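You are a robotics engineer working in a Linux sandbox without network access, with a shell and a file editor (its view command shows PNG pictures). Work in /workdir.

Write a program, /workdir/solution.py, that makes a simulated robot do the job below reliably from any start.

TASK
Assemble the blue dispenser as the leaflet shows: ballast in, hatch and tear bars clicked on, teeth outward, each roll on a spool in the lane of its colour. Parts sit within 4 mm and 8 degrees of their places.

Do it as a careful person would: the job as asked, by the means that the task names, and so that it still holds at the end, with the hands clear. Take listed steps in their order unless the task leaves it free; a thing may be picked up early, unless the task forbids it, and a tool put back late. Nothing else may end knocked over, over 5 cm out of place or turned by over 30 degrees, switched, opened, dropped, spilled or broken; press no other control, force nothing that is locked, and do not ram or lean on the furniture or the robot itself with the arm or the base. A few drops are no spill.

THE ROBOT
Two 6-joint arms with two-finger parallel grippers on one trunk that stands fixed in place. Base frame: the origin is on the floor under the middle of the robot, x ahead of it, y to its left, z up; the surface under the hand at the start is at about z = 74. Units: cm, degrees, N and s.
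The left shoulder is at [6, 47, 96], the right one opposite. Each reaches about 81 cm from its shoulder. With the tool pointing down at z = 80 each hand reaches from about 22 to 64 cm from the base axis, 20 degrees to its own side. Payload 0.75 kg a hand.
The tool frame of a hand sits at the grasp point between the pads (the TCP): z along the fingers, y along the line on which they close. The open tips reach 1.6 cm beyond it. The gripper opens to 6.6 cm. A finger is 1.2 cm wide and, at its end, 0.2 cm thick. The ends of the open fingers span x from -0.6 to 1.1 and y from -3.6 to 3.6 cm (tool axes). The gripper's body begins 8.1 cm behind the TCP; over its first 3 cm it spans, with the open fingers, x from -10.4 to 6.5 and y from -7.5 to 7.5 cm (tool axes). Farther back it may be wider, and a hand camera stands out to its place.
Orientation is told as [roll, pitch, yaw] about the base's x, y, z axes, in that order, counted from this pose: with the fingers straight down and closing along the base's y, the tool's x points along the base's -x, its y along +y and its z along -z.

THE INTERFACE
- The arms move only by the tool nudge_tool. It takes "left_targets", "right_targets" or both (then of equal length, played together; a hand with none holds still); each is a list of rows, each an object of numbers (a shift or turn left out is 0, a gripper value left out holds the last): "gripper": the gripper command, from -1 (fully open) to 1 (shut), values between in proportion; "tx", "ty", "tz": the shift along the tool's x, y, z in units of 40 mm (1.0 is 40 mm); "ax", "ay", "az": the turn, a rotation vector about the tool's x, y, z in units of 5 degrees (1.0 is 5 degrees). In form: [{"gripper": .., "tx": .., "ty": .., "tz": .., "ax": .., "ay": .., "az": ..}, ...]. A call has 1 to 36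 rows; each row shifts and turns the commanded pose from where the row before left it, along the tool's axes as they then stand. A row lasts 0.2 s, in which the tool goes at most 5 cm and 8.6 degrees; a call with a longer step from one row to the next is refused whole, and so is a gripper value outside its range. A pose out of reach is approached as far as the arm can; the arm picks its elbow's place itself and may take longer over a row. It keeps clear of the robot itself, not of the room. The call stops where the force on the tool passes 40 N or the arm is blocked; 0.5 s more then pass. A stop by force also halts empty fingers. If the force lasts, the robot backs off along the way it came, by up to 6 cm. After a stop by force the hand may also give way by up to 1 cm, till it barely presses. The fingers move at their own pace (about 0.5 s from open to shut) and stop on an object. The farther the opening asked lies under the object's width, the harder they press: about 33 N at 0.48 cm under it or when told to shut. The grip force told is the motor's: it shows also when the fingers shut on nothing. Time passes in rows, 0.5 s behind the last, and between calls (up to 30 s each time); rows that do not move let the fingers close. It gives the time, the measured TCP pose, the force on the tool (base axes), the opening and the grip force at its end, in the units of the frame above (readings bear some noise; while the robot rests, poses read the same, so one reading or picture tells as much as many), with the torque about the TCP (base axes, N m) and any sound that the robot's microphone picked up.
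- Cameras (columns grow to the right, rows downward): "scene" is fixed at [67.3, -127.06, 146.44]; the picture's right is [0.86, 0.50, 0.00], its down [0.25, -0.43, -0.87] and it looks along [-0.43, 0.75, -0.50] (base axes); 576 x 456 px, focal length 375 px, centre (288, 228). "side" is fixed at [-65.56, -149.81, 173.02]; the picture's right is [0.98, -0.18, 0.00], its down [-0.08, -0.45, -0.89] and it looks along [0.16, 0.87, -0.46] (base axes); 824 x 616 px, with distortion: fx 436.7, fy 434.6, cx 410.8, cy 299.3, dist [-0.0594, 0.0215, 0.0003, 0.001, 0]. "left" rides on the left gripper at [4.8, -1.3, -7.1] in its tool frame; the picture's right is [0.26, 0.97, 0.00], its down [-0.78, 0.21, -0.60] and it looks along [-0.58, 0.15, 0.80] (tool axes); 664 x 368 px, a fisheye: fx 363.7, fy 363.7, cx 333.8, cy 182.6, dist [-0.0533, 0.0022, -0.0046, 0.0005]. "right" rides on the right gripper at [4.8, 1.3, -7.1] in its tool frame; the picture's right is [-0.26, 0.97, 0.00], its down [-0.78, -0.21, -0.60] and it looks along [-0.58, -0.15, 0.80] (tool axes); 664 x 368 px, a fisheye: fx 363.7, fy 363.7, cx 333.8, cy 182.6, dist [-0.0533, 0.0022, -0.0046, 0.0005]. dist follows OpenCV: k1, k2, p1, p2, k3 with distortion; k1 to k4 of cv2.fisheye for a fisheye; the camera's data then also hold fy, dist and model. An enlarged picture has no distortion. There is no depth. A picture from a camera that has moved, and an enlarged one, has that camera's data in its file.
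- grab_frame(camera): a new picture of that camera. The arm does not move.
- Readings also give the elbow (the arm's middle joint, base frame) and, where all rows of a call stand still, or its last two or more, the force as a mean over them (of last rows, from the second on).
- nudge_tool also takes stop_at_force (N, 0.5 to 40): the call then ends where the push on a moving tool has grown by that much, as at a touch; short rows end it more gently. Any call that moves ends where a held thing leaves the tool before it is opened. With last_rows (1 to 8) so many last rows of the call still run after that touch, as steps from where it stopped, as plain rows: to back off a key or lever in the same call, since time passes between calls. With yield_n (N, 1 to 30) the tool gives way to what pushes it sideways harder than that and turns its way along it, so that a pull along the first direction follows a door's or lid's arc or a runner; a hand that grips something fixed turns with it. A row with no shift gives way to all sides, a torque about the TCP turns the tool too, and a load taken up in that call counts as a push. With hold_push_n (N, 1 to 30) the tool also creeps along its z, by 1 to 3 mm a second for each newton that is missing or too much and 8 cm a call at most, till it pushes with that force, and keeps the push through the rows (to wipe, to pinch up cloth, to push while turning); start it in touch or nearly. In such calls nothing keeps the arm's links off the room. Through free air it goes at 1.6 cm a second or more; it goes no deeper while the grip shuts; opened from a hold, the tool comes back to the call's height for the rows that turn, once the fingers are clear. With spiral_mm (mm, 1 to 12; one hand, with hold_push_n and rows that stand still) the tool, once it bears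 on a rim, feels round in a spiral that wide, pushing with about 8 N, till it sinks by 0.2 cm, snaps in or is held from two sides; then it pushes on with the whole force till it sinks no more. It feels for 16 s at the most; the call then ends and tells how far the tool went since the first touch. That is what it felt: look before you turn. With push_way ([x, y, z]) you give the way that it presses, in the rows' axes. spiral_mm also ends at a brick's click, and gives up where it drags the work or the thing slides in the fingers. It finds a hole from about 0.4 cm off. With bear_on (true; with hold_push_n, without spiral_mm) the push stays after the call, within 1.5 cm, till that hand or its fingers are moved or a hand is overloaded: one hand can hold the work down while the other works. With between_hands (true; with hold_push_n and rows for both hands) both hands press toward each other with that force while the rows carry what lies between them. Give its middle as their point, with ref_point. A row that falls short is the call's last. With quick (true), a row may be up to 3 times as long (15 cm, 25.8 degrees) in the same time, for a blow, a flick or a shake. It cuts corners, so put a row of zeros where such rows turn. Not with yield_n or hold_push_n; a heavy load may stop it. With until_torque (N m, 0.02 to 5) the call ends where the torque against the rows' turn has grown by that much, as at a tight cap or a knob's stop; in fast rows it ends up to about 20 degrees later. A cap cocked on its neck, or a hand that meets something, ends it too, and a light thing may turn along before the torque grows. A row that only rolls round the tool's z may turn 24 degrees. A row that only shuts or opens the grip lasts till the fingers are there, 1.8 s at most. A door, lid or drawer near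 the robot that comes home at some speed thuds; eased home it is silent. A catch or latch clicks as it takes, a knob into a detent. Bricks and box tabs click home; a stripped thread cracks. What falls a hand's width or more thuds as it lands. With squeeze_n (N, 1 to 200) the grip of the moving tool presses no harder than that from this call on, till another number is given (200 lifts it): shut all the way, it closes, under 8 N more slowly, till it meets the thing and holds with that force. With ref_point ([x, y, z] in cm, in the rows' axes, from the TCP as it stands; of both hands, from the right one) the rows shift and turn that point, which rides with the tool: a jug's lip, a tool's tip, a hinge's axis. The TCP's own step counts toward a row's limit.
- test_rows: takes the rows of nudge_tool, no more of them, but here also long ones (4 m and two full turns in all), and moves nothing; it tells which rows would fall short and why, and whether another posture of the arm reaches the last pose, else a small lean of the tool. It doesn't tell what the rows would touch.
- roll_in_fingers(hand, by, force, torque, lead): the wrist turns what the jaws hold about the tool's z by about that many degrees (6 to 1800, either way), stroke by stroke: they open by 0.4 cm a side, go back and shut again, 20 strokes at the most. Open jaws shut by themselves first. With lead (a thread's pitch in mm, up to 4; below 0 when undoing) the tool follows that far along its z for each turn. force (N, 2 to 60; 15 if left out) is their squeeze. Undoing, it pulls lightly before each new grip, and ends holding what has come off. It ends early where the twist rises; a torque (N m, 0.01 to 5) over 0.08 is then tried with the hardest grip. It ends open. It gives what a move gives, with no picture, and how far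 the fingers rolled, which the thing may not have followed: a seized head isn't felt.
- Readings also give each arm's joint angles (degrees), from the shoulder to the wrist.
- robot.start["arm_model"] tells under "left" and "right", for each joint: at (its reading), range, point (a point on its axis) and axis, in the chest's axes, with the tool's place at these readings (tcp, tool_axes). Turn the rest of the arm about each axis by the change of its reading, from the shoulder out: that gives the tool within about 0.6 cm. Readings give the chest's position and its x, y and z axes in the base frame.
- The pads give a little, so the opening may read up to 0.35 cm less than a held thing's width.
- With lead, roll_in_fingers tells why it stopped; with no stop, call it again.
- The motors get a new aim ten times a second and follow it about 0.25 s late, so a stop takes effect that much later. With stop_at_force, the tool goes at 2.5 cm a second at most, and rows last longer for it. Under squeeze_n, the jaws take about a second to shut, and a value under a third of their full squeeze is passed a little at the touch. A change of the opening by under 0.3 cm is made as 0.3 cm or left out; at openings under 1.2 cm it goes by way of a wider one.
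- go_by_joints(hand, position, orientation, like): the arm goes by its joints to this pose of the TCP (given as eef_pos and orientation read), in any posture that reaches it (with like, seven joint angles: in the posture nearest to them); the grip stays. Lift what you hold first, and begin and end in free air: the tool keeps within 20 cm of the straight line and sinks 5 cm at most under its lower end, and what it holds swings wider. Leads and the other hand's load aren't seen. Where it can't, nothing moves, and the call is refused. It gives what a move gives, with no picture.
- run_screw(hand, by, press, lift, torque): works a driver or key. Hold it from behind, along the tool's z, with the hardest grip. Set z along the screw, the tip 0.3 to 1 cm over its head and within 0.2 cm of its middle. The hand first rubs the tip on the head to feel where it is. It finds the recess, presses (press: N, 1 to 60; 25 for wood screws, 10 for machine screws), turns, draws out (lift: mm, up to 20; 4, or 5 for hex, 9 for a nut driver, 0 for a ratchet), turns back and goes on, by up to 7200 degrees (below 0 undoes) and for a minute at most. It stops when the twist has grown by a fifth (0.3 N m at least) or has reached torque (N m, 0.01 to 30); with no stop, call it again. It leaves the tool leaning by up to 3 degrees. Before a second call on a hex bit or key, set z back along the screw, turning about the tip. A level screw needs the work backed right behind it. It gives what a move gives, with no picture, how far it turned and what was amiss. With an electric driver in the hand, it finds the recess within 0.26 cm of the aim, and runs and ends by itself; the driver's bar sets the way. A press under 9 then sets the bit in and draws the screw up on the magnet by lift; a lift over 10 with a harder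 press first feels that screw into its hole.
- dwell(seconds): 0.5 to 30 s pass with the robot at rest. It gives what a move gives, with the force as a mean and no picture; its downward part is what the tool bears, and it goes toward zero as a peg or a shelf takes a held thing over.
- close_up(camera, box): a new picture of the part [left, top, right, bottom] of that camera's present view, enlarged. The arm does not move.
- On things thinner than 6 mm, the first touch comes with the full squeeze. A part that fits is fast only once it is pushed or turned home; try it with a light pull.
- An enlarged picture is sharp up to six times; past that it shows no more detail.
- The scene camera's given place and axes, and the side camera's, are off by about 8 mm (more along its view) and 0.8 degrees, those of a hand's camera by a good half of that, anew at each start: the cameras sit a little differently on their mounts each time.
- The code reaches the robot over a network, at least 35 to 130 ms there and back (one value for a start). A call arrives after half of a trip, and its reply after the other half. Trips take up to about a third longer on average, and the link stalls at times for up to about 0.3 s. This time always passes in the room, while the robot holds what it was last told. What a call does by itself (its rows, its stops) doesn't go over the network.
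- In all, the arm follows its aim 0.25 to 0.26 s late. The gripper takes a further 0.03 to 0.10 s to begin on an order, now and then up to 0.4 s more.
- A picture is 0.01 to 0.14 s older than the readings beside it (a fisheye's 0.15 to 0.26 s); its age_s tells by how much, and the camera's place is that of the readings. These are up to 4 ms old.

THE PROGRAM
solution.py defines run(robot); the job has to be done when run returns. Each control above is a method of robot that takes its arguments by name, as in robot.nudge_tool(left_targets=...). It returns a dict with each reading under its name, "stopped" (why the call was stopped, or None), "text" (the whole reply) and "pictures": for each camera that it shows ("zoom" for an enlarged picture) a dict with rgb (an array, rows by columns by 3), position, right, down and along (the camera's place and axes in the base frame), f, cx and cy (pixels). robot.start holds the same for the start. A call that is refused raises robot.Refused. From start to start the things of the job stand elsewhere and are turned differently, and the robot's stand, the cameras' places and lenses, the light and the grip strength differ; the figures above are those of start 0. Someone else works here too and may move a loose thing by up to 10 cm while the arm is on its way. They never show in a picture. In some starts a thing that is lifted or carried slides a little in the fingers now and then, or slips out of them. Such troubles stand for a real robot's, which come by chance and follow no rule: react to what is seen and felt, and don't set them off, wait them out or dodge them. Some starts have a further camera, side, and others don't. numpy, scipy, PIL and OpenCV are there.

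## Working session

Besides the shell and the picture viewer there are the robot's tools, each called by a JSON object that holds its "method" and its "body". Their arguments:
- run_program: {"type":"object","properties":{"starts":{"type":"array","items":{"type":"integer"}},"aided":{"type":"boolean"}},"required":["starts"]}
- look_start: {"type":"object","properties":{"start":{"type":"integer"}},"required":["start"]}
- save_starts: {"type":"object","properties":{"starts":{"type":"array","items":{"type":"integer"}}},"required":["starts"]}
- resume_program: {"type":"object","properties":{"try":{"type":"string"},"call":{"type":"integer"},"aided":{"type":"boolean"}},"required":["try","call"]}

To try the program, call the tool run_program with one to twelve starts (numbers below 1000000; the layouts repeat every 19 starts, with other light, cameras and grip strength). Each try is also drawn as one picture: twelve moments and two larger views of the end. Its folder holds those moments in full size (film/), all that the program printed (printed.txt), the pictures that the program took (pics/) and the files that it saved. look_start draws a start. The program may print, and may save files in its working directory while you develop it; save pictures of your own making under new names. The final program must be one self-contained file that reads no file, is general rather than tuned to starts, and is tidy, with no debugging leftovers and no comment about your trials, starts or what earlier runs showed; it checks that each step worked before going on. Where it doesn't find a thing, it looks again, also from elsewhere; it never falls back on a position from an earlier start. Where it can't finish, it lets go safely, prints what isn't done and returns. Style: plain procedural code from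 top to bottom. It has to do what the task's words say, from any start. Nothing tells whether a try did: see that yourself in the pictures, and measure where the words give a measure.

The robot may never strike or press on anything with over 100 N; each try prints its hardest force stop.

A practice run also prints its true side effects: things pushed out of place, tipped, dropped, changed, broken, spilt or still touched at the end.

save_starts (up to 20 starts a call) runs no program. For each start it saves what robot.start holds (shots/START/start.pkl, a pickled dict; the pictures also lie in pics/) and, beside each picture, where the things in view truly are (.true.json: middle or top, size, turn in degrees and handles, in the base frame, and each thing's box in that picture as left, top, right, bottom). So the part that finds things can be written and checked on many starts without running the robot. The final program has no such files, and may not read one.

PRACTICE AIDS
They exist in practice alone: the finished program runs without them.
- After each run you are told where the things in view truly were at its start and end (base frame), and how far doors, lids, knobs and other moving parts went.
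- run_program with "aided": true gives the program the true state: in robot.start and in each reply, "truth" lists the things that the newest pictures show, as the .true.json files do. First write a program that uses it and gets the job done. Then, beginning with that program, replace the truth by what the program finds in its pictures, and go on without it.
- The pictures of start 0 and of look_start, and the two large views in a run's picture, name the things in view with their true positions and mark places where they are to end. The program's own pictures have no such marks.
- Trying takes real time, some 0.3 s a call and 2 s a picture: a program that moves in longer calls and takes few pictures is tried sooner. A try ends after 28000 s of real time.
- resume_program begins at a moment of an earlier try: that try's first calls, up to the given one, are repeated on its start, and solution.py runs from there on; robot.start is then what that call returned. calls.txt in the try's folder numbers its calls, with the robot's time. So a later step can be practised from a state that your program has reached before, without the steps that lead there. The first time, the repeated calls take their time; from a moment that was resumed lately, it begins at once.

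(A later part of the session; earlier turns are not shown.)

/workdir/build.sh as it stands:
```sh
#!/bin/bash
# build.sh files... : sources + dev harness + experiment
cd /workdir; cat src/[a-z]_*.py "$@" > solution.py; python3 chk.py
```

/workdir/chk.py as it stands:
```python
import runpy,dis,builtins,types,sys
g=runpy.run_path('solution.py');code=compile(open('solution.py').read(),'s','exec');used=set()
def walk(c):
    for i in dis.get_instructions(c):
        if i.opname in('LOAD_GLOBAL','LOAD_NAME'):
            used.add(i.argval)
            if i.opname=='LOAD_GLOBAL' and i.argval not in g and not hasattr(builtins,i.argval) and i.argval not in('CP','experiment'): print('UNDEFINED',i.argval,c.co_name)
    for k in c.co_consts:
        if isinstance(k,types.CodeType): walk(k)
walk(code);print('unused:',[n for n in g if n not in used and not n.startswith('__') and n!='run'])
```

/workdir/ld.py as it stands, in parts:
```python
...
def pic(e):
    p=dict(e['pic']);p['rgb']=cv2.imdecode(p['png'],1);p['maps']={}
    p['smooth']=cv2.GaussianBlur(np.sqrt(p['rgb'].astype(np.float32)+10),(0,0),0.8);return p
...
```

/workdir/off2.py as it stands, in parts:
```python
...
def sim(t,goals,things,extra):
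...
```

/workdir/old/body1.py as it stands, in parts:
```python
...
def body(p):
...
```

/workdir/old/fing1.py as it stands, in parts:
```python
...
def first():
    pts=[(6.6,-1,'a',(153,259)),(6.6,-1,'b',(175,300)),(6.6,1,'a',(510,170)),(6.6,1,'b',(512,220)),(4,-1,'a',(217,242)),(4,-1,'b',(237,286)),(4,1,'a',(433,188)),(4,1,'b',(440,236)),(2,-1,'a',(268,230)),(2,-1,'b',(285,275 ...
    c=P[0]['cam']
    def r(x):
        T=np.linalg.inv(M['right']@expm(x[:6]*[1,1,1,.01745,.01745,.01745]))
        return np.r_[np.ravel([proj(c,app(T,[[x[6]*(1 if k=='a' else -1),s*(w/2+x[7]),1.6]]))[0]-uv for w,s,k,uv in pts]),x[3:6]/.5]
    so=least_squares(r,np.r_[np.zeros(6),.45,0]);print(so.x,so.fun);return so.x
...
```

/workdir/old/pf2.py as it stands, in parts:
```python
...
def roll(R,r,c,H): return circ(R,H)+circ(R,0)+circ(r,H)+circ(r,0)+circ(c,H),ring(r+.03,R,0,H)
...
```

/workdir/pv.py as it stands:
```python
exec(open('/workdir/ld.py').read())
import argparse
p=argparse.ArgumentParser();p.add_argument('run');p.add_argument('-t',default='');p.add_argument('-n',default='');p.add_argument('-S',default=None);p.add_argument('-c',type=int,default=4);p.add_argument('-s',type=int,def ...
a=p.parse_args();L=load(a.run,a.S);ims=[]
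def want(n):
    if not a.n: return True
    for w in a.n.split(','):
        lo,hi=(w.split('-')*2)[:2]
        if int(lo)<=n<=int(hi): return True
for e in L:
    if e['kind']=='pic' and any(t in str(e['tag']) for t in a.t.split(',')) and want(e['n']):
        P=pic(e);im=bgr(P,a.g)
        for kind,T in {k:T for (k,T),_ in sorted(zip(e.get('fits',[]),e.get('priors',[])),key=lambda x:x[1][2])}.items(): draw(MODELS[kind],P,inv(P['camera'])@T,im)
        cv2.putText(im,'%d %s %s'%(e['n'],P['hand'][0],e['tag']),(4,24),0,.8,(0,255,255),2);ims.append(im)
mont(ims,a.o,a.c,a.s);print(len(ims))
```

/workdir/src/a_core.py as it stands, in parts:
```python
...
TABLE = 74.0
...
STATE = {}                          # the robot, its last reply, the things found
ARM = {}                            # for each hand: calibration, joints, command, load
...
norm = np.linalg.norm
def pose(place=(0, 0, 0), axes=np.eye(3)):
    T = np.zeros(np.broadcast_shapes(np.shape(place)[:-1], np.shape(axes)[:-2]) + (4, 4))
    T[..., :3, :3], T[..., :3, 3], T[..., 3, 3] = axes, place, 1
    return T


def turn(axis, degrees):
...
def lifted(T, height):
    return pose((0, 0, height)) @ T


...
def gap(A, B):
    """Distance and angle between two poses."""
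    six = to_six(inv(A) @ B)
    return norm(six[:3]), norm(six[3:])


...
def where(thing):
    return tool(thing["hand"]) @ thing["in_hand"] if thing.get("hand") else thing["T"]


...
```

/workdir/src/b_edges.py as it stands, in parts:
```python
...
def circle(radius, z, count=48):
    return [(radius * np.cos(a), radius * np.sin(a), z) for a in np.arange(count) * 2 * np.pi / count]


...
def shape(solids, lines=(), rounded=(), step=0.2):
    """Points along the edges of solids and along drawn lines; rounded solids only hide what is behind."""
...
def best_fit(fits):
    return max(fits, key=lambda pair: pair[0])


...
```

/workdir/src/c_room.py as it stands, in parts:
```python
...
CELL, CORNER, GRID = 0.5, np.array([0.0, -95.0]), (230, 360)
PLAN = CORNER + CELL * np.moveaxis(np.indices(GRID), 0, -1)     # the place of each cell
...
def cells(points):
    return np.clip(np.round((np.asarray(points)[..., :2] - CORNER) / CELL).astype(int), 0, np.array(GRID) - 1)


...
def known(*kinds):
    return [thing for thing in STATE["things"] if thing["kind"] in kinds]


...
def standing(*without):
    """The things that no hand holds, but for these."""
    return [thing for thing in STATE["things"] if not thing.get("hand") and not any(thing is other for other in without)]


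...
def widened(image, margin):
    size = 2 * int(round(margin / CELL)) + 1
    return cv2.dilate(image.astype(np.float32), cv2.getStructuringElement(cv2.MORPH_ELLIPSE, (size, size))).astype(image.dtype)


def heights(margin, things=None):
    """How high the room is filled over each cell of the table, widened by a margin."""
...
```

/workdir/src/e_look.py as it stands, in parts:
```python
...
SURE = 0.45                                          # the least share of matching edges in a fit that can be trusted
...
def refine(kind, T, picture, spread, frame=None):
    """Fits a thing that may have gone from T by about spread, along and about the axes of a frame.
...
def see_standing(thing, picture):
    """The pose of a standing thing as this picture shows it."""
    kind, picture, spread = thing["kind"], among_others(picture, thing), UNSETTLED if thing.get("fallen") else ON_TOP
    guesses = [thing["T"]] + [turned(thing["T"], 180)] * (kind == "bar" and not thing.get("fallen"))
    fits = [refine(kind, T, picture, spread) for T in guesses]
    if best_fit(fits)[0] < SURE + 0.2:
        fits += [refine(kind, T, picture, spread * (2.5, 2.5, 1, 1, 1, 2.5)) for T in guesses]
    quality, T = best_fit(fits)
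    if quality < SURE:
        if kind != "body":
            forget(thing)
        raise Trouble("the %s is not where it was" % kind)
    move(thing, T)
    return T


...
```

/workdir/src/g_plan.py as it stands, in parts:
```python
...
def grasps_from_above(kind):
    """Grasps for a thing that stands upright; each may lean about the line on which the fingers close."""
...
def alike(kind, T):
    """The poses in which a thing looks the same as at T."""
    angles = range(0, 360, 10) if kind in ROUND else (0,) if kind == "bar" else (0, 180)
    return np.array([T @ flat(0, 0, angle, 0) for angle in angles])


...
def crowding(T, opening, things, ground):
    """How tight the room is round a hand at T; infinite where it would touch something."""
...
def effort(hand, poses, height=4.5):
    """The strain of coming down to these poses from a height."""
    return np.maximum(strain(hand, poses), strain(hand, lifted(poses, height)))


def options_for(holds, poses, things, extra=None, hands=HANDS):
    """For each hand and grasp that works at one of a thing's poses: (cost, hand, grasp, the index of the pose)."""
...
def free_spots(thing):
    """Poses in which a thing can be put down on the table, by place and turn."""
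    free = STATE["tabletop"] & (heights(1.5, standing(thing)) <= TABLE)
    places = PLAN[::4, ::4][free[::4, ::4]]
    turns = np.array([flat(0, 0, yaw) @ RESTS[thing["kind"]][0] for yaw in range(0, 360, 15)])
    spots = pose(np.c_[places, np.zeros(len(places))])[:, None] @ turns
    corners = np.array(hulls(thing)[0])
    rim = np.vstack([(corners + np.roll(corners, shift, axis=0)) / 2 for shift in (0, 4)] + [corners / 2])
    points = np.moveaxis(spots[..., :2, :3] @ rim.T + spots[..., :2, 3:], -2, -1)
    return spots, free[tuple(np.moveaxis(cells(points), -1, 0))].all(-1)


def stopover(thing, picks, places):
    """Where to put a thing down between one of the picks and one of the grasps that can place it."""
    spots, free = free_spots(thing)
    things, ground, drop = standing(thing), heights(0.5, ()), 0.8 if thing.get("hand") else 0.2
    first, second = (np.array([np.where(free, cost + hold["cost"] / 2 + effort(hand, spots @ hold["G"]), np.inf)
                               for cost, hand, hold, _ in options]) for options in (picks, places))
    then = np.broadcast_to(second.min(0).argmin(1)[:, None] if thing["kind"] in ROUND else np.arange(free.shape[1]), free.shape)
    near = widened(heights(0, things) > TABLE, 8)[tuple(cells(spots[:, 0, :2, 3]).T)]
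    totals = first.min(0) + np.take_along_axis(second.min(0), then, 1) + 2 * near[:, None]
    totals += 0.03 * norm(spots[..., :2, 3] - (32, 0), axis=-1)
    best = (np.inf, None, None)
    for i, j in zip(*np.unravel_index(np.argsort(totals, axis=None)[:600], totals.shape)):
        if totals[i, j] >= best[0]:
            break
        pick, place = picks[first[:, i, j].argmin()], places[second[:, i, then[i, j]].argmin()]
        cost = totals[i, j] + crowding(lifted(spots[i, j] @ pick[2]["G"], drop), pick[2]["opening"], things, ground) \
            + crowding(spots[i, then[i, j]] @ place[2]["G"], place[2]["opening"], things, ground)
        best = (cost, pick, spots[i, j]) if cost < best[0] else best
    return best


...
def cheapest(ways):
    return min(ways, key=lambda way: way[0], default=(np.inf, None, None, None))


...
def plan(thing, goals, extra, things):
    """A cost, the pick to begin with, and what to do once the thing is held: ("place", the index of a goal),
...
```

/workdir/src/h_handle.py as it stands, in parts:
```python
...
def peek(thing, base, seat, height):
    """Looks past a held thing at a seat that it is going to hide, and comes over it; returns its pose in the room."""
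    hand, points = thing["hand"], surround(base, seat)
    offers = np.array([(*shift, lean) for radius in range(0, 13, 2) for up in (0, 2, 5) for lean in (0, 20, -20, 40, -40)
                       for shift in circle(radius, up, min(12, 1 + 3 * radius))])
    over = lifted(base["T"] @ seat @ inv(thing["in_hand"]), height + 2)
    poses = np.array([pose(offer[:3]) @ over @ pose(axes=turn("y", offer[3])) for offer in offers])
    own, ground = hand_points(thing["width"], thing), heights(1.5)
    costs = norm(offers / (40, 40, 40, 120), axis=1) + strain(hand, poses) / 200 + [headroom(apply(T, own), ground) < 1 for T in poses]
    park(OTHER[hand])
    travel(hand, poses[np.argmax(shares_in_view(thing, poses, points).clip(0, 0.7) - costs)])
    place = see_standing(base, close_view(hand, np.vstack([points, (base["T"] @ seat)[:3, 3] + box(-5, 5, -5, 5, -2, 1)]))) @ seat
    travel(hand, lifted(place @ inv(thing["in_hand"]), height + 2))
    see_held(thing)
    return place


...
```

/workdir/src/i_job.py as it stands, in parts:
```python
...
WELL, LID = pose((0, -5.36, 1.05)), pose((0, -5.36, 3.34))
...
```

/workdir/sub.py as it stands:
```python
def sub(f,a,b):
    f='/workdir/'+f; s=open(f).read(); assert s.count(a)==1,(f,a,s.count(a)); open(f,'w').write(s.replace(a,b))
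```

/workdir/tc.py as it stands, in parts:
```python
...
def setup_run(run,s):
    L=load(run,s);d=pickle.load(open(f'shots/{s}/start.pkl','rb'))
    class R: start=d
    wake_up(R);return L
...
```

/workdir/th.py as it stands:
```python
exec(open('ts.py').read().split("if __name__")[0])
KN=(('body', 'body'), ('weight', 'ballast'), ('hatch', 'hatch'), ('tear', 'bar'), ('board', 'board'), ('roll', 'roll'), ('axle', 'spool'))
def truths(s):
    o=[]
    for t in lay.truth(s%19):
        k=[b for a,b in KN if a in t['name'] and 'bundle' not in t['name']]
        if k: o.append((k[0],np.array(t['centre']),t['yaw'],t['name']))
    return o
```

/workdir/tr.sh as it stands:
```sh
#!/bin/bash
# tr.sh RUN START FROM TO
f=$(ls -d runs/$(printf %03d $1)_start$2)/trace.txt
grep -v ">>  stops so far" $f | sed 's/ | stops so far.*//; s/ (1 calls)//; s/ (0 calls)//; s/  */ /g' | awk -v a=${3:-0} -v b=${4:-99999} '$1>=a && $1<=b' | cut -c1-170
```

View /workdir/v/a.png

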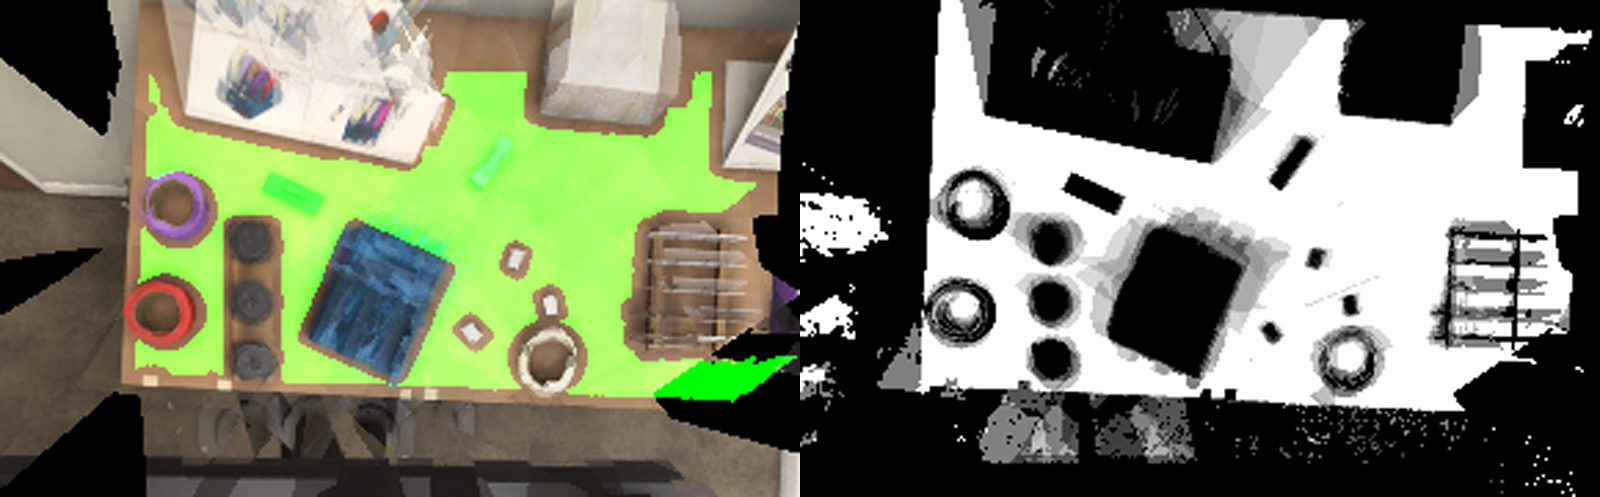

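```bash
cd /workdir && cat > t8.py <<'E'
exec(open('off2.py').read().split("if __name__")[0])
L=setup_run('27',36,201)
h=known('hatch')[0];body=known('body')[0];goals=body['T']@alike('hatch',LID)
sp=min(known('spool'),key=lambda s:gap(s['T'],h['T'])[0])
poses=alike('hatch',h['T']);things=standing(h,sp)
up=options_for(grasps_from_above('hatch'),poses,things);pl=options_for(grasps_from_above('hatch'),goals,things,1.0)
spots,free=free_spots(h);ground=heights(.5,())
for i,j in np.argwhere(free[:,:12]):
    S=spots[i,j]
    if S[1,3]>-10 and S[0,3]<58:
        SS=alike('hatch',S)
        a=[(round(float(effort('left',s@p[2]['G'])),1),round(crowding(lifted(s@p[2]['G'],.8),6,things,ground),1)) for p in up for s in SS]
        b=options_for([p[2] for p in pl],SS,things,None,['right'])
        print(S[:2,3],j*15,a,[round(x[0]) for x in b[:2]])
E
python3 t8.py | sed 's/np.float64//g' | head -50
```

```text
[48.  5.] 165 [(0.9, inf), (inf, inf), (inf, inf), (0.9, inf)] []
[50.  5.] 165 [(1.5, (2.7)), (inf, inf), (inf, inf), (1.5, (2.7))] []
[52.  5.] 0 [(inf, inf), (0.9, (1.1)), (0.9, (1.1)), (inf, inf)] []
[52.  5.] 165 [(2.8, (0.4)), (inf, inf), (inf, inf), (2.8, (0.4))] []
[52. 27.] 75 [(inf, (2.4)), (inf, (0.6)), (inf, (0.6)), (inf, (2.4))] []
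[52. 27.] 90 [(inf, (0.5)), (2.9, (2.4)), (2.9, (2.4)), (inf, (0.5))] []
[54.  3.] 150 [(inf, (0.4)), (inf, inf), (inf, inf), (inf, (0.4))] []
[54.  3.] 165 [(inf, (0.4)), (inf, inf), (inf, inf), (inf, (0.4))] []
[54.  5.] 0 [(inf, inf), (1.5, (0.4)), (1.5, (0.4)), (inf, inf)] []
[54.  5.] 15 [(inf, inf), (0.7, inf), (0.7, inf), (inf, inf)] []
[54.  5.] 165 [(inf, (0.4)), (inf, inf), (inf, inf), (inf, (0.4))] []
[56.  3.] 0 [(inf, inf), (inf, (0.4)), (inf, (0.4)), (inf, inf)] []
[56.  3.] 135 [(inf, (0.4)), (inf, inf), (inf, inf), (inf, (0.4))] []
[56.  3.] 150 [(inf, (0.4)), (inf, inf), (inf, inf), (inf, (0.4))] []
[56.  3.] 165 [(inf, (0.4)), (inf, inf), (inf, inf), (inf, (0.4))] []
[56.  5.] 0 [(inf, inf), (2.7, (0.4)), (2.7, (0.4)), (inf, inf)] []
[56.  5.] 15 [(inf, inf), (1.0, (0.4)), (1.0, (0.4)), (inf, inf)] []
[56.  5.] 165 [(inf, (0.4)), (inf, inf), (inf, inf), (inf, (0.4))] []
```

```bash
cd /workdir && cat > e.py <<'E'
from sub import sub
f='src/g_plan.py'
sub(f,'''    free = STATE["tabletop"] & (heights(1.5, standing(thing)) <= TABLE)
    places = PLAN[::4, ::4][free[::4, ::4]]
''','''    free = STATE["tabletop"] & (heights(1.0, standing(thing)) <= TABLE)
    room, squares = ndimage.distance_transform_edt(free), cells(PLAN) // 4 @ (GRID[1], 1)
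    places = np.array([PLAN[cell] for cell in ndimage.maximum_position(room, squares, np.unique(squares[room > 2]))])
''')
E
python3 e.py; time python3 t9.py | tail -22 | tr '\n' ' '
```

```text
[('r14/12', 1), ('r14/12', 1), ('r0/12', 1), ('r0/12', 1), ('r26/12', 1), ('r26/12', 1), ('r14/12', 2), ('r14/12', 2), ('r14/42', 3), ('r14/42', 3), ('r14/42', 3), ('r14/42', 3), ('r0/42', 3), ('r0/42', 3), ('r26/42', 4), ('r26/42', 4)] (inf, 'put down') [[ 34.  -19. ]  [ 36.   22.5]  [ 51.   22.5]  [ 51.5  23. ]  [ 52.   22.5]  [ 52.   23. ]  [ 59.5 -15. ]  [ 71.5  29.5]  [ 72.   25.5]  [ 72.5  28.5]] l14/16(1) =14/0 [51.  22.5 76.2] l44/42!(7) >[36,25] l43/37!(9) pass[35,9,82 top82 s0,0] >[59,-25] r14/12(1) =14/0 
real	0m33.510s
user	0m33.548s
sys	0m0.164s
```

```bash
cd /workdir && cat > e.py <<'E'
from sub import sub
f='src/g_plan.py'
sub(f,'''    best = (np.inf, None, None)
    for i, j in zip(*np.unravel_index(np.argsort(totals, axis=None)[:600], totals.shape)):
        if totals[i, j] >= best[0]:
            break
        pick, place = picks[first[:, i, j].argmin()], places[second[:, i, then[i, j]].argmin()]
        cost = totals[i, j] + crowding(lifted(spots[i, j] @ pick[2]["G"], drop), pick[2]["opening"], things, ground) \\
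            + crowding(spots[i, then[i, j]] @ place[2]["G"], place[2]["opening"], things, ground)
        best = (cost, pick, spots[i, j]) if cost < best[0] else best
''','''
    def roomiest(options, costs, T):
        return cheapest((costs[k] - costs.min() + crowding(T @ options[k][2]["G"], options[k][2]["opening"], things, ground), options[k])
                        for k in np.argsort(costs)[:8] if costs[k] < np.inf)[:2]

    best = (np.inf, None, None)
    for i, j in zip(*np.unravel_index(np.argsort(totals, axis=None)[:600], totals.shape)):
        if totals[i, j] >= best[0]:
            break
        cost, pick = roomiest(picks, first[:, i, j], lifted(spots[i, j], drop))
        if totals[i, j] + cost < best[0]:
            cost += totals[i, j] + roomiest(places, second[:, i, then[i, j]], spots[i, then[i, j]])[0]
            best = (cost, pick, spots[i, j]) if cost < best[0] else best
''')
E
python3 e.py; cat > t9.py <<'E'
exec(open('off2.py').read().split("if __name__")[0])
for seed in map(int,sys.argv[1:]):
    L=setup_run('27',36,201);STATE['random']=np.random.default_rng(seed);t0=time.time()
    d=STATE['random'].integers(-2,3,2)
    for t in STATE['things']: t['T']=pose((*d*.5,0))@t['T']
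    for k in('clutter','tabletop'): STATE[k]=np.roll(STATE[k],d,(0,1))
    h=known('hatch')[0];body=known('body')[0];goals=body['T']@alike('hatch',LID)
    sp=min(known('spool'),key=lambda s:gap(s['T'],h['T'])[0])
    c=plan(h,goals,1.0,standing(h,sp))[0]
    spots, free = free_spots(sp)
    spots = spots[free & (norm((spots - h["T"])[..., :2, 3], axis=-1) > 20)]
    spots = spots[np.argsort(norm(spots[:, :2, 3] - (42, where(sp)[1, 3]), axis=1))[:200]]
    print(d,'%.0f'%c,sim(sp,spots,None,1.6),sp['T'][:2,3],sim(h,goals,None,1.0),'%.0fs'%(time.time()-t0),flush=True)
E
export OMP_NUM_THREADS=1; (python3 t9.py 0 1 2 3 > b0.txt 2>&1 &) ; python3 t9.py 4 5 6 7; sleep 10; cat b0.txt; grep -h -m1 take_stock runs/*_start17/trace.txt runs/*_start36/trace.txt | cut -c1-200; ./tr.sh 25 17 66 200 | grep -E "plan|!!|==="
```

```text
[1 2] 25 l14/16(1) =14/0 [51.5 23.5] l44/42(7) >[34,4] r14/12(1) =14/0 5s
[1 2] 25 l14/16(1) =14/0 [51.5 23.5] l44/42(7) >[34,4] r14/12(1) =14/0 5s
[0 0] 172 l14/16(1) =14/0 [51.  22.5] l39/42!(7) >[40,21] l0/12(0) >[40,21] l0/12(0) >[40,21] l0/12(0) >[40,21] LOOP 72s
[2 1] 178 l14/16(1) =14/0 [52.5 23.5] l44/42!(8) >[41,21] l0/12(0) >[41,21] l0/12(0) >[41,21] l37/37!(13) pass[40,2,87 top81 s0,0] LOOP 71s
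[2 1] 182 l14/16(1) =14/0 [52.5 23.5] l43/42!(8) >[41,21] l0/12(0) >[41,21] l0/12(0) >[41,21] l0/12(0) >[41,21] LOOP 71s
[0 0] 173 l14/16(1) =14/0 [51.  22.5] l42/42!(6) >[40,21] l38/37!(12) pass[48,2,89 top106 s0,0] >[59,-25] r14/12(1) =14/0 38s
[ 2 -1] 32 l14/16(1) =14/0 [52.5 22.5] l50/42(12) >[34,2] r14/12(2) =14/0 6s
[ 2 -2] 30 l14/16(1) =14/0 [52.5 22. ] l50/42(12) >[34,2] r14/12(1) =14/0 5s
  65      take_stock body[45,-8] roll[43,30] roll[62,27] roll[35,-39] spool[45,14] spool[35,14] spool[55,14] board[45,14] hatch[64,7] ballast[70,-29] bar[44,-40] bar[40,-26] bar[53,-33] (0 calls)
  65      take_stock body[45,-8] roll[35,-39] roll[43,30] roll[62,27] spool[45,14] spool[35,14] spool[55,14] board[45,14] hatch[64,7] ballast[70,-29] bar[44,-40] bar[53,-34] bar[40,-26] (0 calls)
 67 !! take the ballast is not where it was
 99 plan (3.04 (1.93 right w1.1/t26 1) place 0)
 107 plan (-7.00 (0 right w1.1/t26 None) place 0)
 122 ===== fit_hatch real 622 clock 272.9
 122 plan (inf None None None)
 122 plan (81.97 (6.95 left w4.2/t39! 0) put down [68. 15. 74.])
 122 plan (3.92 (1.67 left w1.6/t36 2) place 0)
 134 plan (-6.80 (0 left w1.6/t36 None) place 0)
 141 plan (82.34 (7.10 left w4.2/t41! 0) put down [68. 15. 74.])
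 152 plan (71.75 (0 left w4.2/t40! None) put down [68. 15. 74.])
 159 plan (82.04 (7.23 left w4.2/t38! 0) put down [68. 15. 74.])
 161 plan (80.51 (6.10 left w4.2/t40! 0) put down [68. 15. 74.])
 172 plan (72.22 (0 left w4.2/t33! None) put down [58. 5. 74.])
 179 plan (78.26 (4.14 left w4.2/t30! 1) put down [54. 5. 74.])
 188 plan (71.93 (0 left w4.2/t32! None) put down [54. 5. 74.])
 195 plan (77.15 (3.34 left w4.2/t26! 0) put down [52. 5. 74.])
```

```bash
cd /workdir && cat > e.py <<'E'
from sub import sub
f='src/g_plan.py'
sub(f,'''    room, squares = ndimage.distance_transform_edt(free), cells(PLAN) // 4 @ (GRID[1], 1)
    places = np.array([PLAN[cell] for cell in ndimage.maximum_position(room, squares, np.unique(squares[room > 2]))])
''','''    room = ndimage.distance_transform_edt(free) * CELL
    places = PLAN[(room > 1) & np.all(cells(PLAN) % np.where(room < 5, 2, 4)[..., None] == 0, axis=2) & (PLAN[..., 0] < 76)]
''')
sub(f,'''    return spots, free[tuple(np.moveaxis(cells(points), -1, 0))].all(-1)
''','''    fits = free[tuple(np.moveaxis(cells(points), -1, 0))].all(-1)
    return spots[fits.any(1)], fits[fits.any(1)]
''')
sub(f,'by place and turn."""','by place and turn, and which of them are free."""')
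E
python3 e.py; export OMP_NUM_THREADS=1; (python3 t9.py 0 1 2 3 8 9 10 > b0.txt 2>&1 &) ; python3 t9.py 4 6 7 11 12 13 14; sleep 10; cat b0.txt
```

```text
[1 2] 26 l14/16(1) =14/0 [52. 24.] l44/42(7) >[34,4] r14/12(2) =14/0 6s
[0 0] 172 l14/16(1) =14/0 [51. 23.] l39/42!(7) >[40,21] l14/12(1) >[36,6] r26/12(1) =26/0 20s
[2 1] 30 l14/16(1) =14/0 [52. 23.] l44/42(8) >[35,4] r0/12(4) =0/2 6s
[-2 -2] 173 l14/16(1) =14/0 [50. 22.] l40/42!(6) >[39,20] l14/12(1) >[35,5] r14/12(1) =14/0 21s
[ 1 -1] 25 l14/16(1) =14/0 [52. 22.] l44/42(8) >[34,3] r14/12(1) =14/0 6s
[2 2] 173 l14/16(1) =14/0 [52. 24.] l41/42!(7) >[41,22] l14/12(1) >[37,7] r26/12(2) =26/0 21s
[-2  2] 26 l14/16(1) =14/0 [50. 24.] l33/42!(6) >[35,7] r26/12(1) =26/0 19s
[2 1] 30 l14/16(1) =14/0 [52. 23.] l44/42(8) >[35,4] r0/12(4) =0/2 6s
[0 0] 171 l14/16(1) =14/0 [51. 23.] l42/42!(6) >[40,21] l14/12(1) >[36,6] r26/12(1) =26/0 20s
[ 2 -1] 33 l14/16(1) =14/0 [52. 22.] l50/42(12) >[35,3] r0/12(2) =0/1 6s
[ 2 -2] 178 l14/16(1) =14/0 [52. 22.] l48/42!(11) >[37,24] l14/12(1) >[37,5] r26/12(1) =26/0 17s
[ 1 -1] 25 l14/16(1) =14/0 [52. 22.] l44/42(8) >[34,3] r14/12(1) =14/0 6s
[0 2] 171 l14/16(1) =14/0 [51. 24.] l38/42!(7) >[40,22] l14/12(1) >[36,7] r26/12(2) =26/0 22s
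[1 2] 26 l14/16(1) =14/0 [52. 24.] l44/42(7) >[34,4] r14/12(2) =14/0 6s
```

```bash
cd /workdir && cat > e.py <<'E'
from sub import sub
f='src/g_plan.py'
sub(f,'''    fits = free[tuple(np.moveaxis(cells(points), -1, 0))].all(-1)
    return spots[fits.any(1)], fits[fits.any(1)]
''','''    spare = room[tuple(np.moveaxis(cells(points), -1, 0))].min(-1)
    return spots[spare.any(1)], np.where(spare > 0, 6 / (spare + 1), np.inf)[spare.any(1)]
''')
sub(f,'by place and turn, and which of them are free."""','by place and turn, and how tight each is; infinite if it is taken."""')
sub(f,'''    spots, free = free_spots(thing)
    things, ground, drop''','''    spots, tight = free_spots(thing)
    things, ground, drop''')
sub(f,'''[np.where(free, cost + hold["cost"] / 2 + effort(hand, spots @ hold["G"]), np.inf)
                               for cost, hand, hold, _ in options]) for options in (picks, places))''','''[cost + (tight + hold["cost"]) / 2 + effort(hand, spots @ hold["G"]) for cost, hand, hold, _ in options])
                     for options in (picks, places))''')
sub(f,'np.arange(free.shape[1]), free.shape)','np.arange(tight.shape[1]), tight.shape)')
sub(f,'''    near = widened(heights(0, things) > TABLE, 8)[tuple(cells(spots[:, 0, :2, 3]).T)]
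    totals = first.min(0) + np.take_along_axis(second.min(0), then, 1) + 2 * near[:, None]
    totals += 0.03 * norm(spots[..., :2, 3] - (32, 0), axis=-1)
''','''    totals = first.min(0) + np.take_along_axis(second.min(0), then, 1) + 0.03 * norm(spots[..., :2, 3] - (32, 0), axis=-1)
''')
f='src/h_handle.py'
sub(f,'''    spots, free = free_spots(thing)
    spots = spots[free & (norm((spots - other["T"])[..., :2, 3], axis=-1) > 20)]
    spots = spots[np.argsort(norm(spots[:, :2, 3] - (42, where(thing)[1, 3]), axis=1))[:200]]
''','''    spots, tight = free_spots(thing)
    usable = (tight < np.inf) & (norm((spots - other["T"])[..., :2, 3], axis=-1) > 20)
    costs = 5 * tight + norm(spots[..., :2, 3] - (42, where(thing)[1, 3]), axis=-1)
    spots = spots[usable][np.argsort(costs[usable])[:200]]
''')
sub(f,'''    costs = norm(offers / (40, 40, 40, 120), axis=1)''','''    costs = norm(offers / (50, 50, 50, 120), axis=1)''')
sub(f,'.clip(0, 0.7) - costs','.clip(0, 0.85) - costs')
sub('src/e_look.py','''    quality, T = best_fit(fits)
    if quality < SURE:
        if kind != "body":''','''    if best_fit(fits)[0] < SURE + 0.1:
        fits += [refine(kind, pose(shift) @ thing["T"], picture, spread * (1, 1, 2, 1, 1, 1)) for shift in circle(1.0, 0, 6)]
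    quality, T = best_fit(fits)
    if quality < SURE:
        if kind != "body":''')
E
python3 e.py; cat > t8.py <<'E'
exec(open('th.py').read())
L=setup_run('27',31,234)
roll=[t for t in STATE['things'] if t.get('hand')][0]
for n in (234,279):
    e=[e for e in L if e['kind']=='pic' and e['n']==n][0];p=pic(e);ARM['right']['q']=p['q'];T0=e['priors'][0][1]
    sp=dict(kind='spool',T=T0)
    try: print(T0[:3,3],see_standing(sp,p)[:3,3])
    except Trouble as t: print(t)
    print([t['centre'] for t in e['truth'] if 'axle' in t['name']])
E
python3 t8.py; python3 t9.py 0 1 6; python3 pv.py 27 -S 31 -n 222-235,279 -c 4 -s 380
```

```text
[37.37  2.88 76.7 ] [37.66  3.55 76.86]
[[38.1, 3.0, 76.7], [34.8, -31.1, 76.2], [57.7, 6.9, 76.7]]
[37.64  3.1  76.7 ] [37.64  3.55 76.78]
[[38.1, 3.0, 76.7], [34.8, -31.1, 76.2], [57.7, 6.9, 76.7]]
6Traceback (most recent call last):
  File "/workdir/t9.py", line 11, in <module>
    spots = spots[free & (norm((spots - h["T"])[..., :2, 3], axis=-1) > 20)]
                  ~~~~~^~~~~~~~~~~~~~~~~~~~~~~~~~~~~~~~~~~~~~~~~~~~~~~~~~~~
TypeError: ufunc 'bitwise_and' not supported for the input types, and the inputs could not be safely coerced to any supported types according to the casting rule ''safe''
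```

View /workdir/v/a.png

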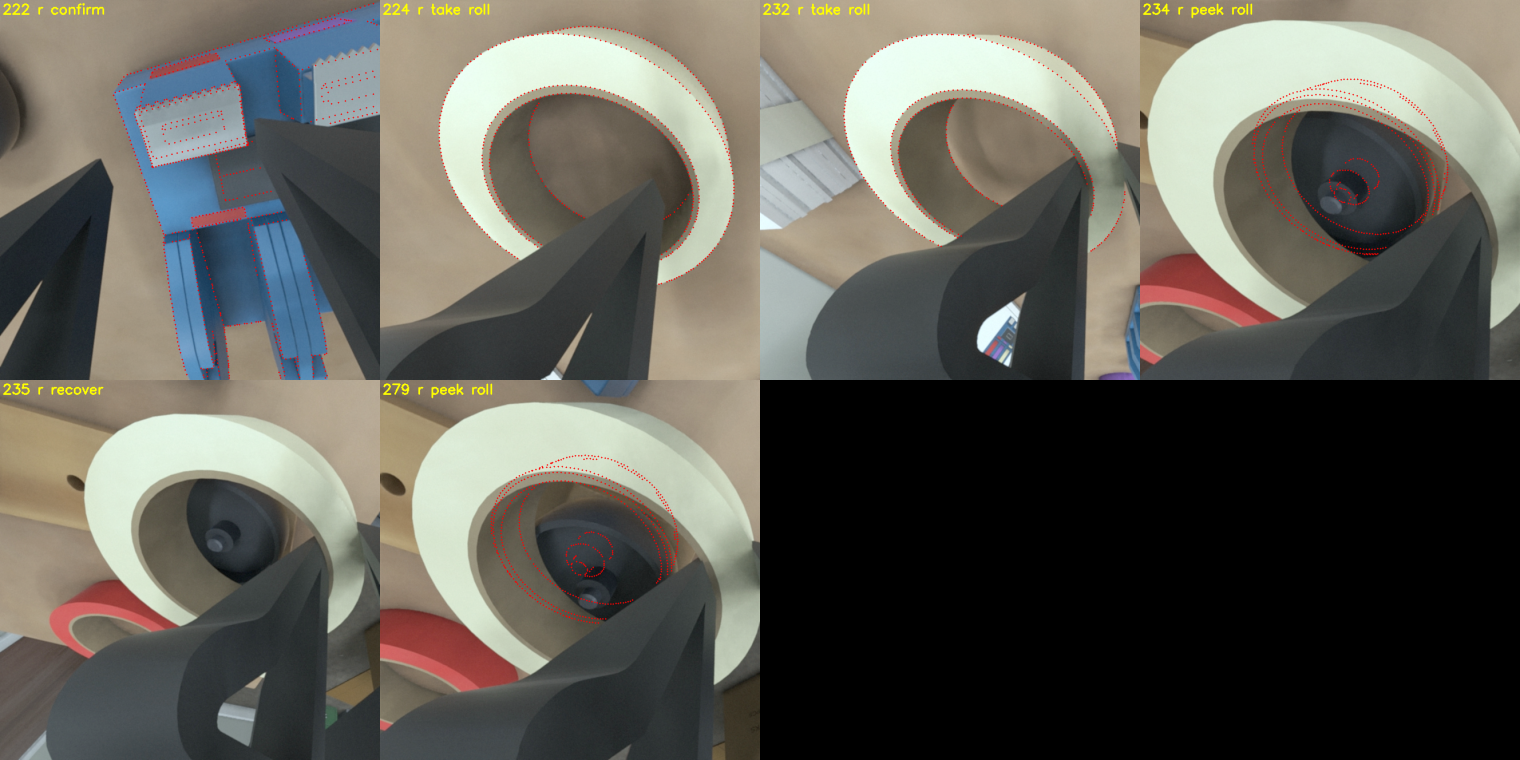

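```bash
cd /workdir && python3 - <<'E'
s=open('t9.py').read()
a=s.index('    spots, free');b=s.index('    print(d')
s=s[:a]+'''    spots, tight = free_spots(sp)
    usable = (tight < np.inf) & (norm((spots - h["T"])[..., :2, 3], axis=-1) > 20)
    costs = 5 * tight + norm(spots[..., :2, 3] - (42, where(sp)[1, 3]), axis=-1)
    spots = spots[usable][np.argsort(costs[usable])[:200]]
'''+s[b:]
open('t9.py','w').write(s)
E
export OMP_NUM_THREADS=1; (python3 off2.py 0 1 2 3 4 5 6 7 8 9 10 > b0.txt 2>&1 &); python3 t9.py 0 1 6; timeout 500 python3 off2.py 11 12 13 14 15 16 18 > b1.txt 2>&1; sleep 45; cat b0.txt b1.txt | sed -E 's/\| L .*(=[0-9]+\/[0-9]+)/\1/; s/pass\[[^]]*\]/P/g' | tr -d '\n' | sed -E 's/ +/ /g; s/([0-9]+ [0-9]+s W)/\n\1/g'
```

```text
[2 1] 32 l14/16(1) =14/0 [52. 23.] l44/42(8) >[35,4] r0/12(4) =0/2 6s
[0 0] 173 l14/16(1) =14/0 [51. 23.] l42/42!(6) >[40,21] l14/12(1) >[36,6] r26/12(1) =26/0 22s
[0 0] 174 l14/16(1) =14/0 [51. 23.] l39/42!(7) >[40,21] l14/12(1) >[36,6] r26/12(1) =26/0 21s

0 26s W r14/12(1) =14/1 | H r26/12(4) =26/0 | B r0/34(0) =0/1 | B r26/34(1) =26/0 | B r0/34(2) =0/1 | R r44/15(3) =44/2 =52/1 | R l14/15(1) =14/0 =0/0 | R l0/15(0) =0/0 =30/
01 81s W r14/12(1) =14/0 | H r14/12(1) =14/0 | B r0/34(0) =0/0 | B r0/34(0) >[31,-6] l14/34(1) =14/0 | B r14/34(1) >[32,-7] l14/34(1) =14/0 | R r0/15(0) >[32,-11] l26/15(1) =26/0 =0/0 | R l36/15(3) =36/0 =0/0 | R l0/15(0) =0/0 =40/
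02 20s W r14/12(1) =14/0 | H r14/12(1) =14/0 | B r0/34(0) =0/0 | B r0/34(0) =0/1 | B r26/34(4) =26/4 | R r44/15(3) =44/5 =40/0 | R l0/15(0) =0/0 =40/0 | R l26/15(1) =26/1 =30/
03 24s W r14/12(1) =14/0 | H r0/12(1) =0/0 | B r0/34(0) =0/0 | B r0/34(0) =0/0 | B r26/34(3) =26/1 | R r0/15(0) =0/0 =30/0 | R l0/15(0) =0/0 =20/0 | R l14/15(1) =14/0 =20/
04 66s W r26/12(1) =26/0 | H r30/37!(7) >[48,-17] r26/12(1) =26/0 | B r0/34(0) =0/0 | B r26/34(3) =26/0 | B r26/34(2) >[34,0] l0/34(1) =0/0 | R r0/15(0) P =14/0 =40/0 | R l26/15(1) =26/0 =0/0 | R l0/15(0) =0/0 =40/
05 36s W r26/12(1) =26/1 | H r14/12(1) =14/1 | B r14/34(1) =14/1 | B r14/34(5) =14/2 | B r26/34(4) >[54,-41] r26/34(1) =26/0 | R r26/15(1) =26/0 =0/0 | R l14/15(1) =14/0 =0/0 | R r26/15(1) =26/1 =0/
06 25s W r0/12(0) =0/0 | H r0/12(1) =0/0 | B r14/34(2) =14/0 | B r0/34(0) =0/0 | B r0/34(1) =0/0 | R r36/15(2) =36/0 =30/0 | R l0/15(0) =0/0 =14/0 | R l0/15(0) =0/0 =30/
07 88s W r14/12(1) >[35,4] l14/12(1) =14/0 | H r14/12(1) >[35,4] l14/12(1) =14/0 | B r14/34(1) =14/0 | B r14/34(1) >[33,5] l0/34(0) =0/0 | B r14/34(1) >[33,5] l14/34(1) =14/0 | R r0/15(0) >[34,7] l0/15(0) =0/0 =30/0 | R l0/15(0) =0/0 =14/0 | R l0/15(0) =0/0 =52/
18 28s W r0/12(0) =0/0 | H r14/12(1) =14/0 | B r0/34(0) =0/0 | B r0/34(0) =0/0 | B r0/34(1) =0/0 | R r26/15(1) =26/0 =30/0 | R l36/15(3) =36/0 =10/0 | R l14/15(1) =14/0 =0/
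011 71s W r14/12(1) =14/0 | H r14/12(2) =14/0 | B r0/34(1) =0/1 | B r0/34(0) >[40,-23] r26/34(1) =26/0 | B r0/34(0) >[52,-29] r36/34(2) =36/1 | R r26/15(1) =26/0 =0/0 | R l0/15(0) =0/0 =36/3 | R l0/15(0) =0/0 =20/
012 34s W r0/12(0) =0/0 | H r43/37!(6) >[40,-45] r0/12(0) =0/0 | B r0/34(0) =0/0 | B r0/34(1) =0/0 | B r0/34(0) =0/0 | R r0/15(0) =0/0 =30/0 | R l26/15(1) =26/0 =14/0 | R l0/15(0) =0/0 =10/
013 26s W r14/12(1) =14/0 | H r14/12(1) =14/0 | B r0/34(0) =0/0 | B r0/34(1) =0/1 | B r14/34(1) =14/0 | R r50/15(3) =50/3 =30/0 | R l14/15(1) =14/0 =40/0 | R l14/15(1) =14/1 =40/
014 56s W r0/12(0) >[33,-7] l14/12(1) =14/0 | H l14/12(1) =14/0 | B r14/34(1) =14/0 | B l0/34(1) =0/0 | B r26/20(11) =26/3 | R r0/15(0) >[36,-3] l0/15(0) =0/0 =30/0 | R l0/15(0) =0/0 =52/2 | R l14/15(1) =14/0 =52/
115 36s W r0/12(0) =0/0 | H r15/42!(10) >[50,-39] r0/12(0) =0/0 | B r0/34(0) =0/0 | B r14/34(1) =14/0 | B r26/34(2) =26/0 | R r26/15(1) =26/3 =10/0 | R l26/15(1) =26/1 =0/0 | R l0/15(0) =0/0 =0/
016 27s W r0/12(0) =0/0 | H r0/12(0) =0/0 | B r14/34(1) =14/0 | B r0/34(1) =0/0 | B r14/34(1) =14/0 | R r36/15(2) =36/1 =40/1 | R l14/15(1) =14/0 =30/0 | R l14/15(1) =14/1 =10/
018 52s W r14/12(1) =14/0 | H r14/12(1) =14/0 | B r0/34(0) =0/0 | B r0/34(1) =0/1 | B r0/34(0) >[27,-2] l0/34(1) =0/0 | R r50/15(3) =50/5 =20/0 | R l0/15(0) =0/0 =40/0 | R l0/15(0) =0/0 =20/0
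```

```bash
cd /workdir && echo "
STOP_AT_RECOVER = 4" > x.py && ./build.sh dev.py x.py
```

```text
unused: ['STOP_AT_RECOVER']
```

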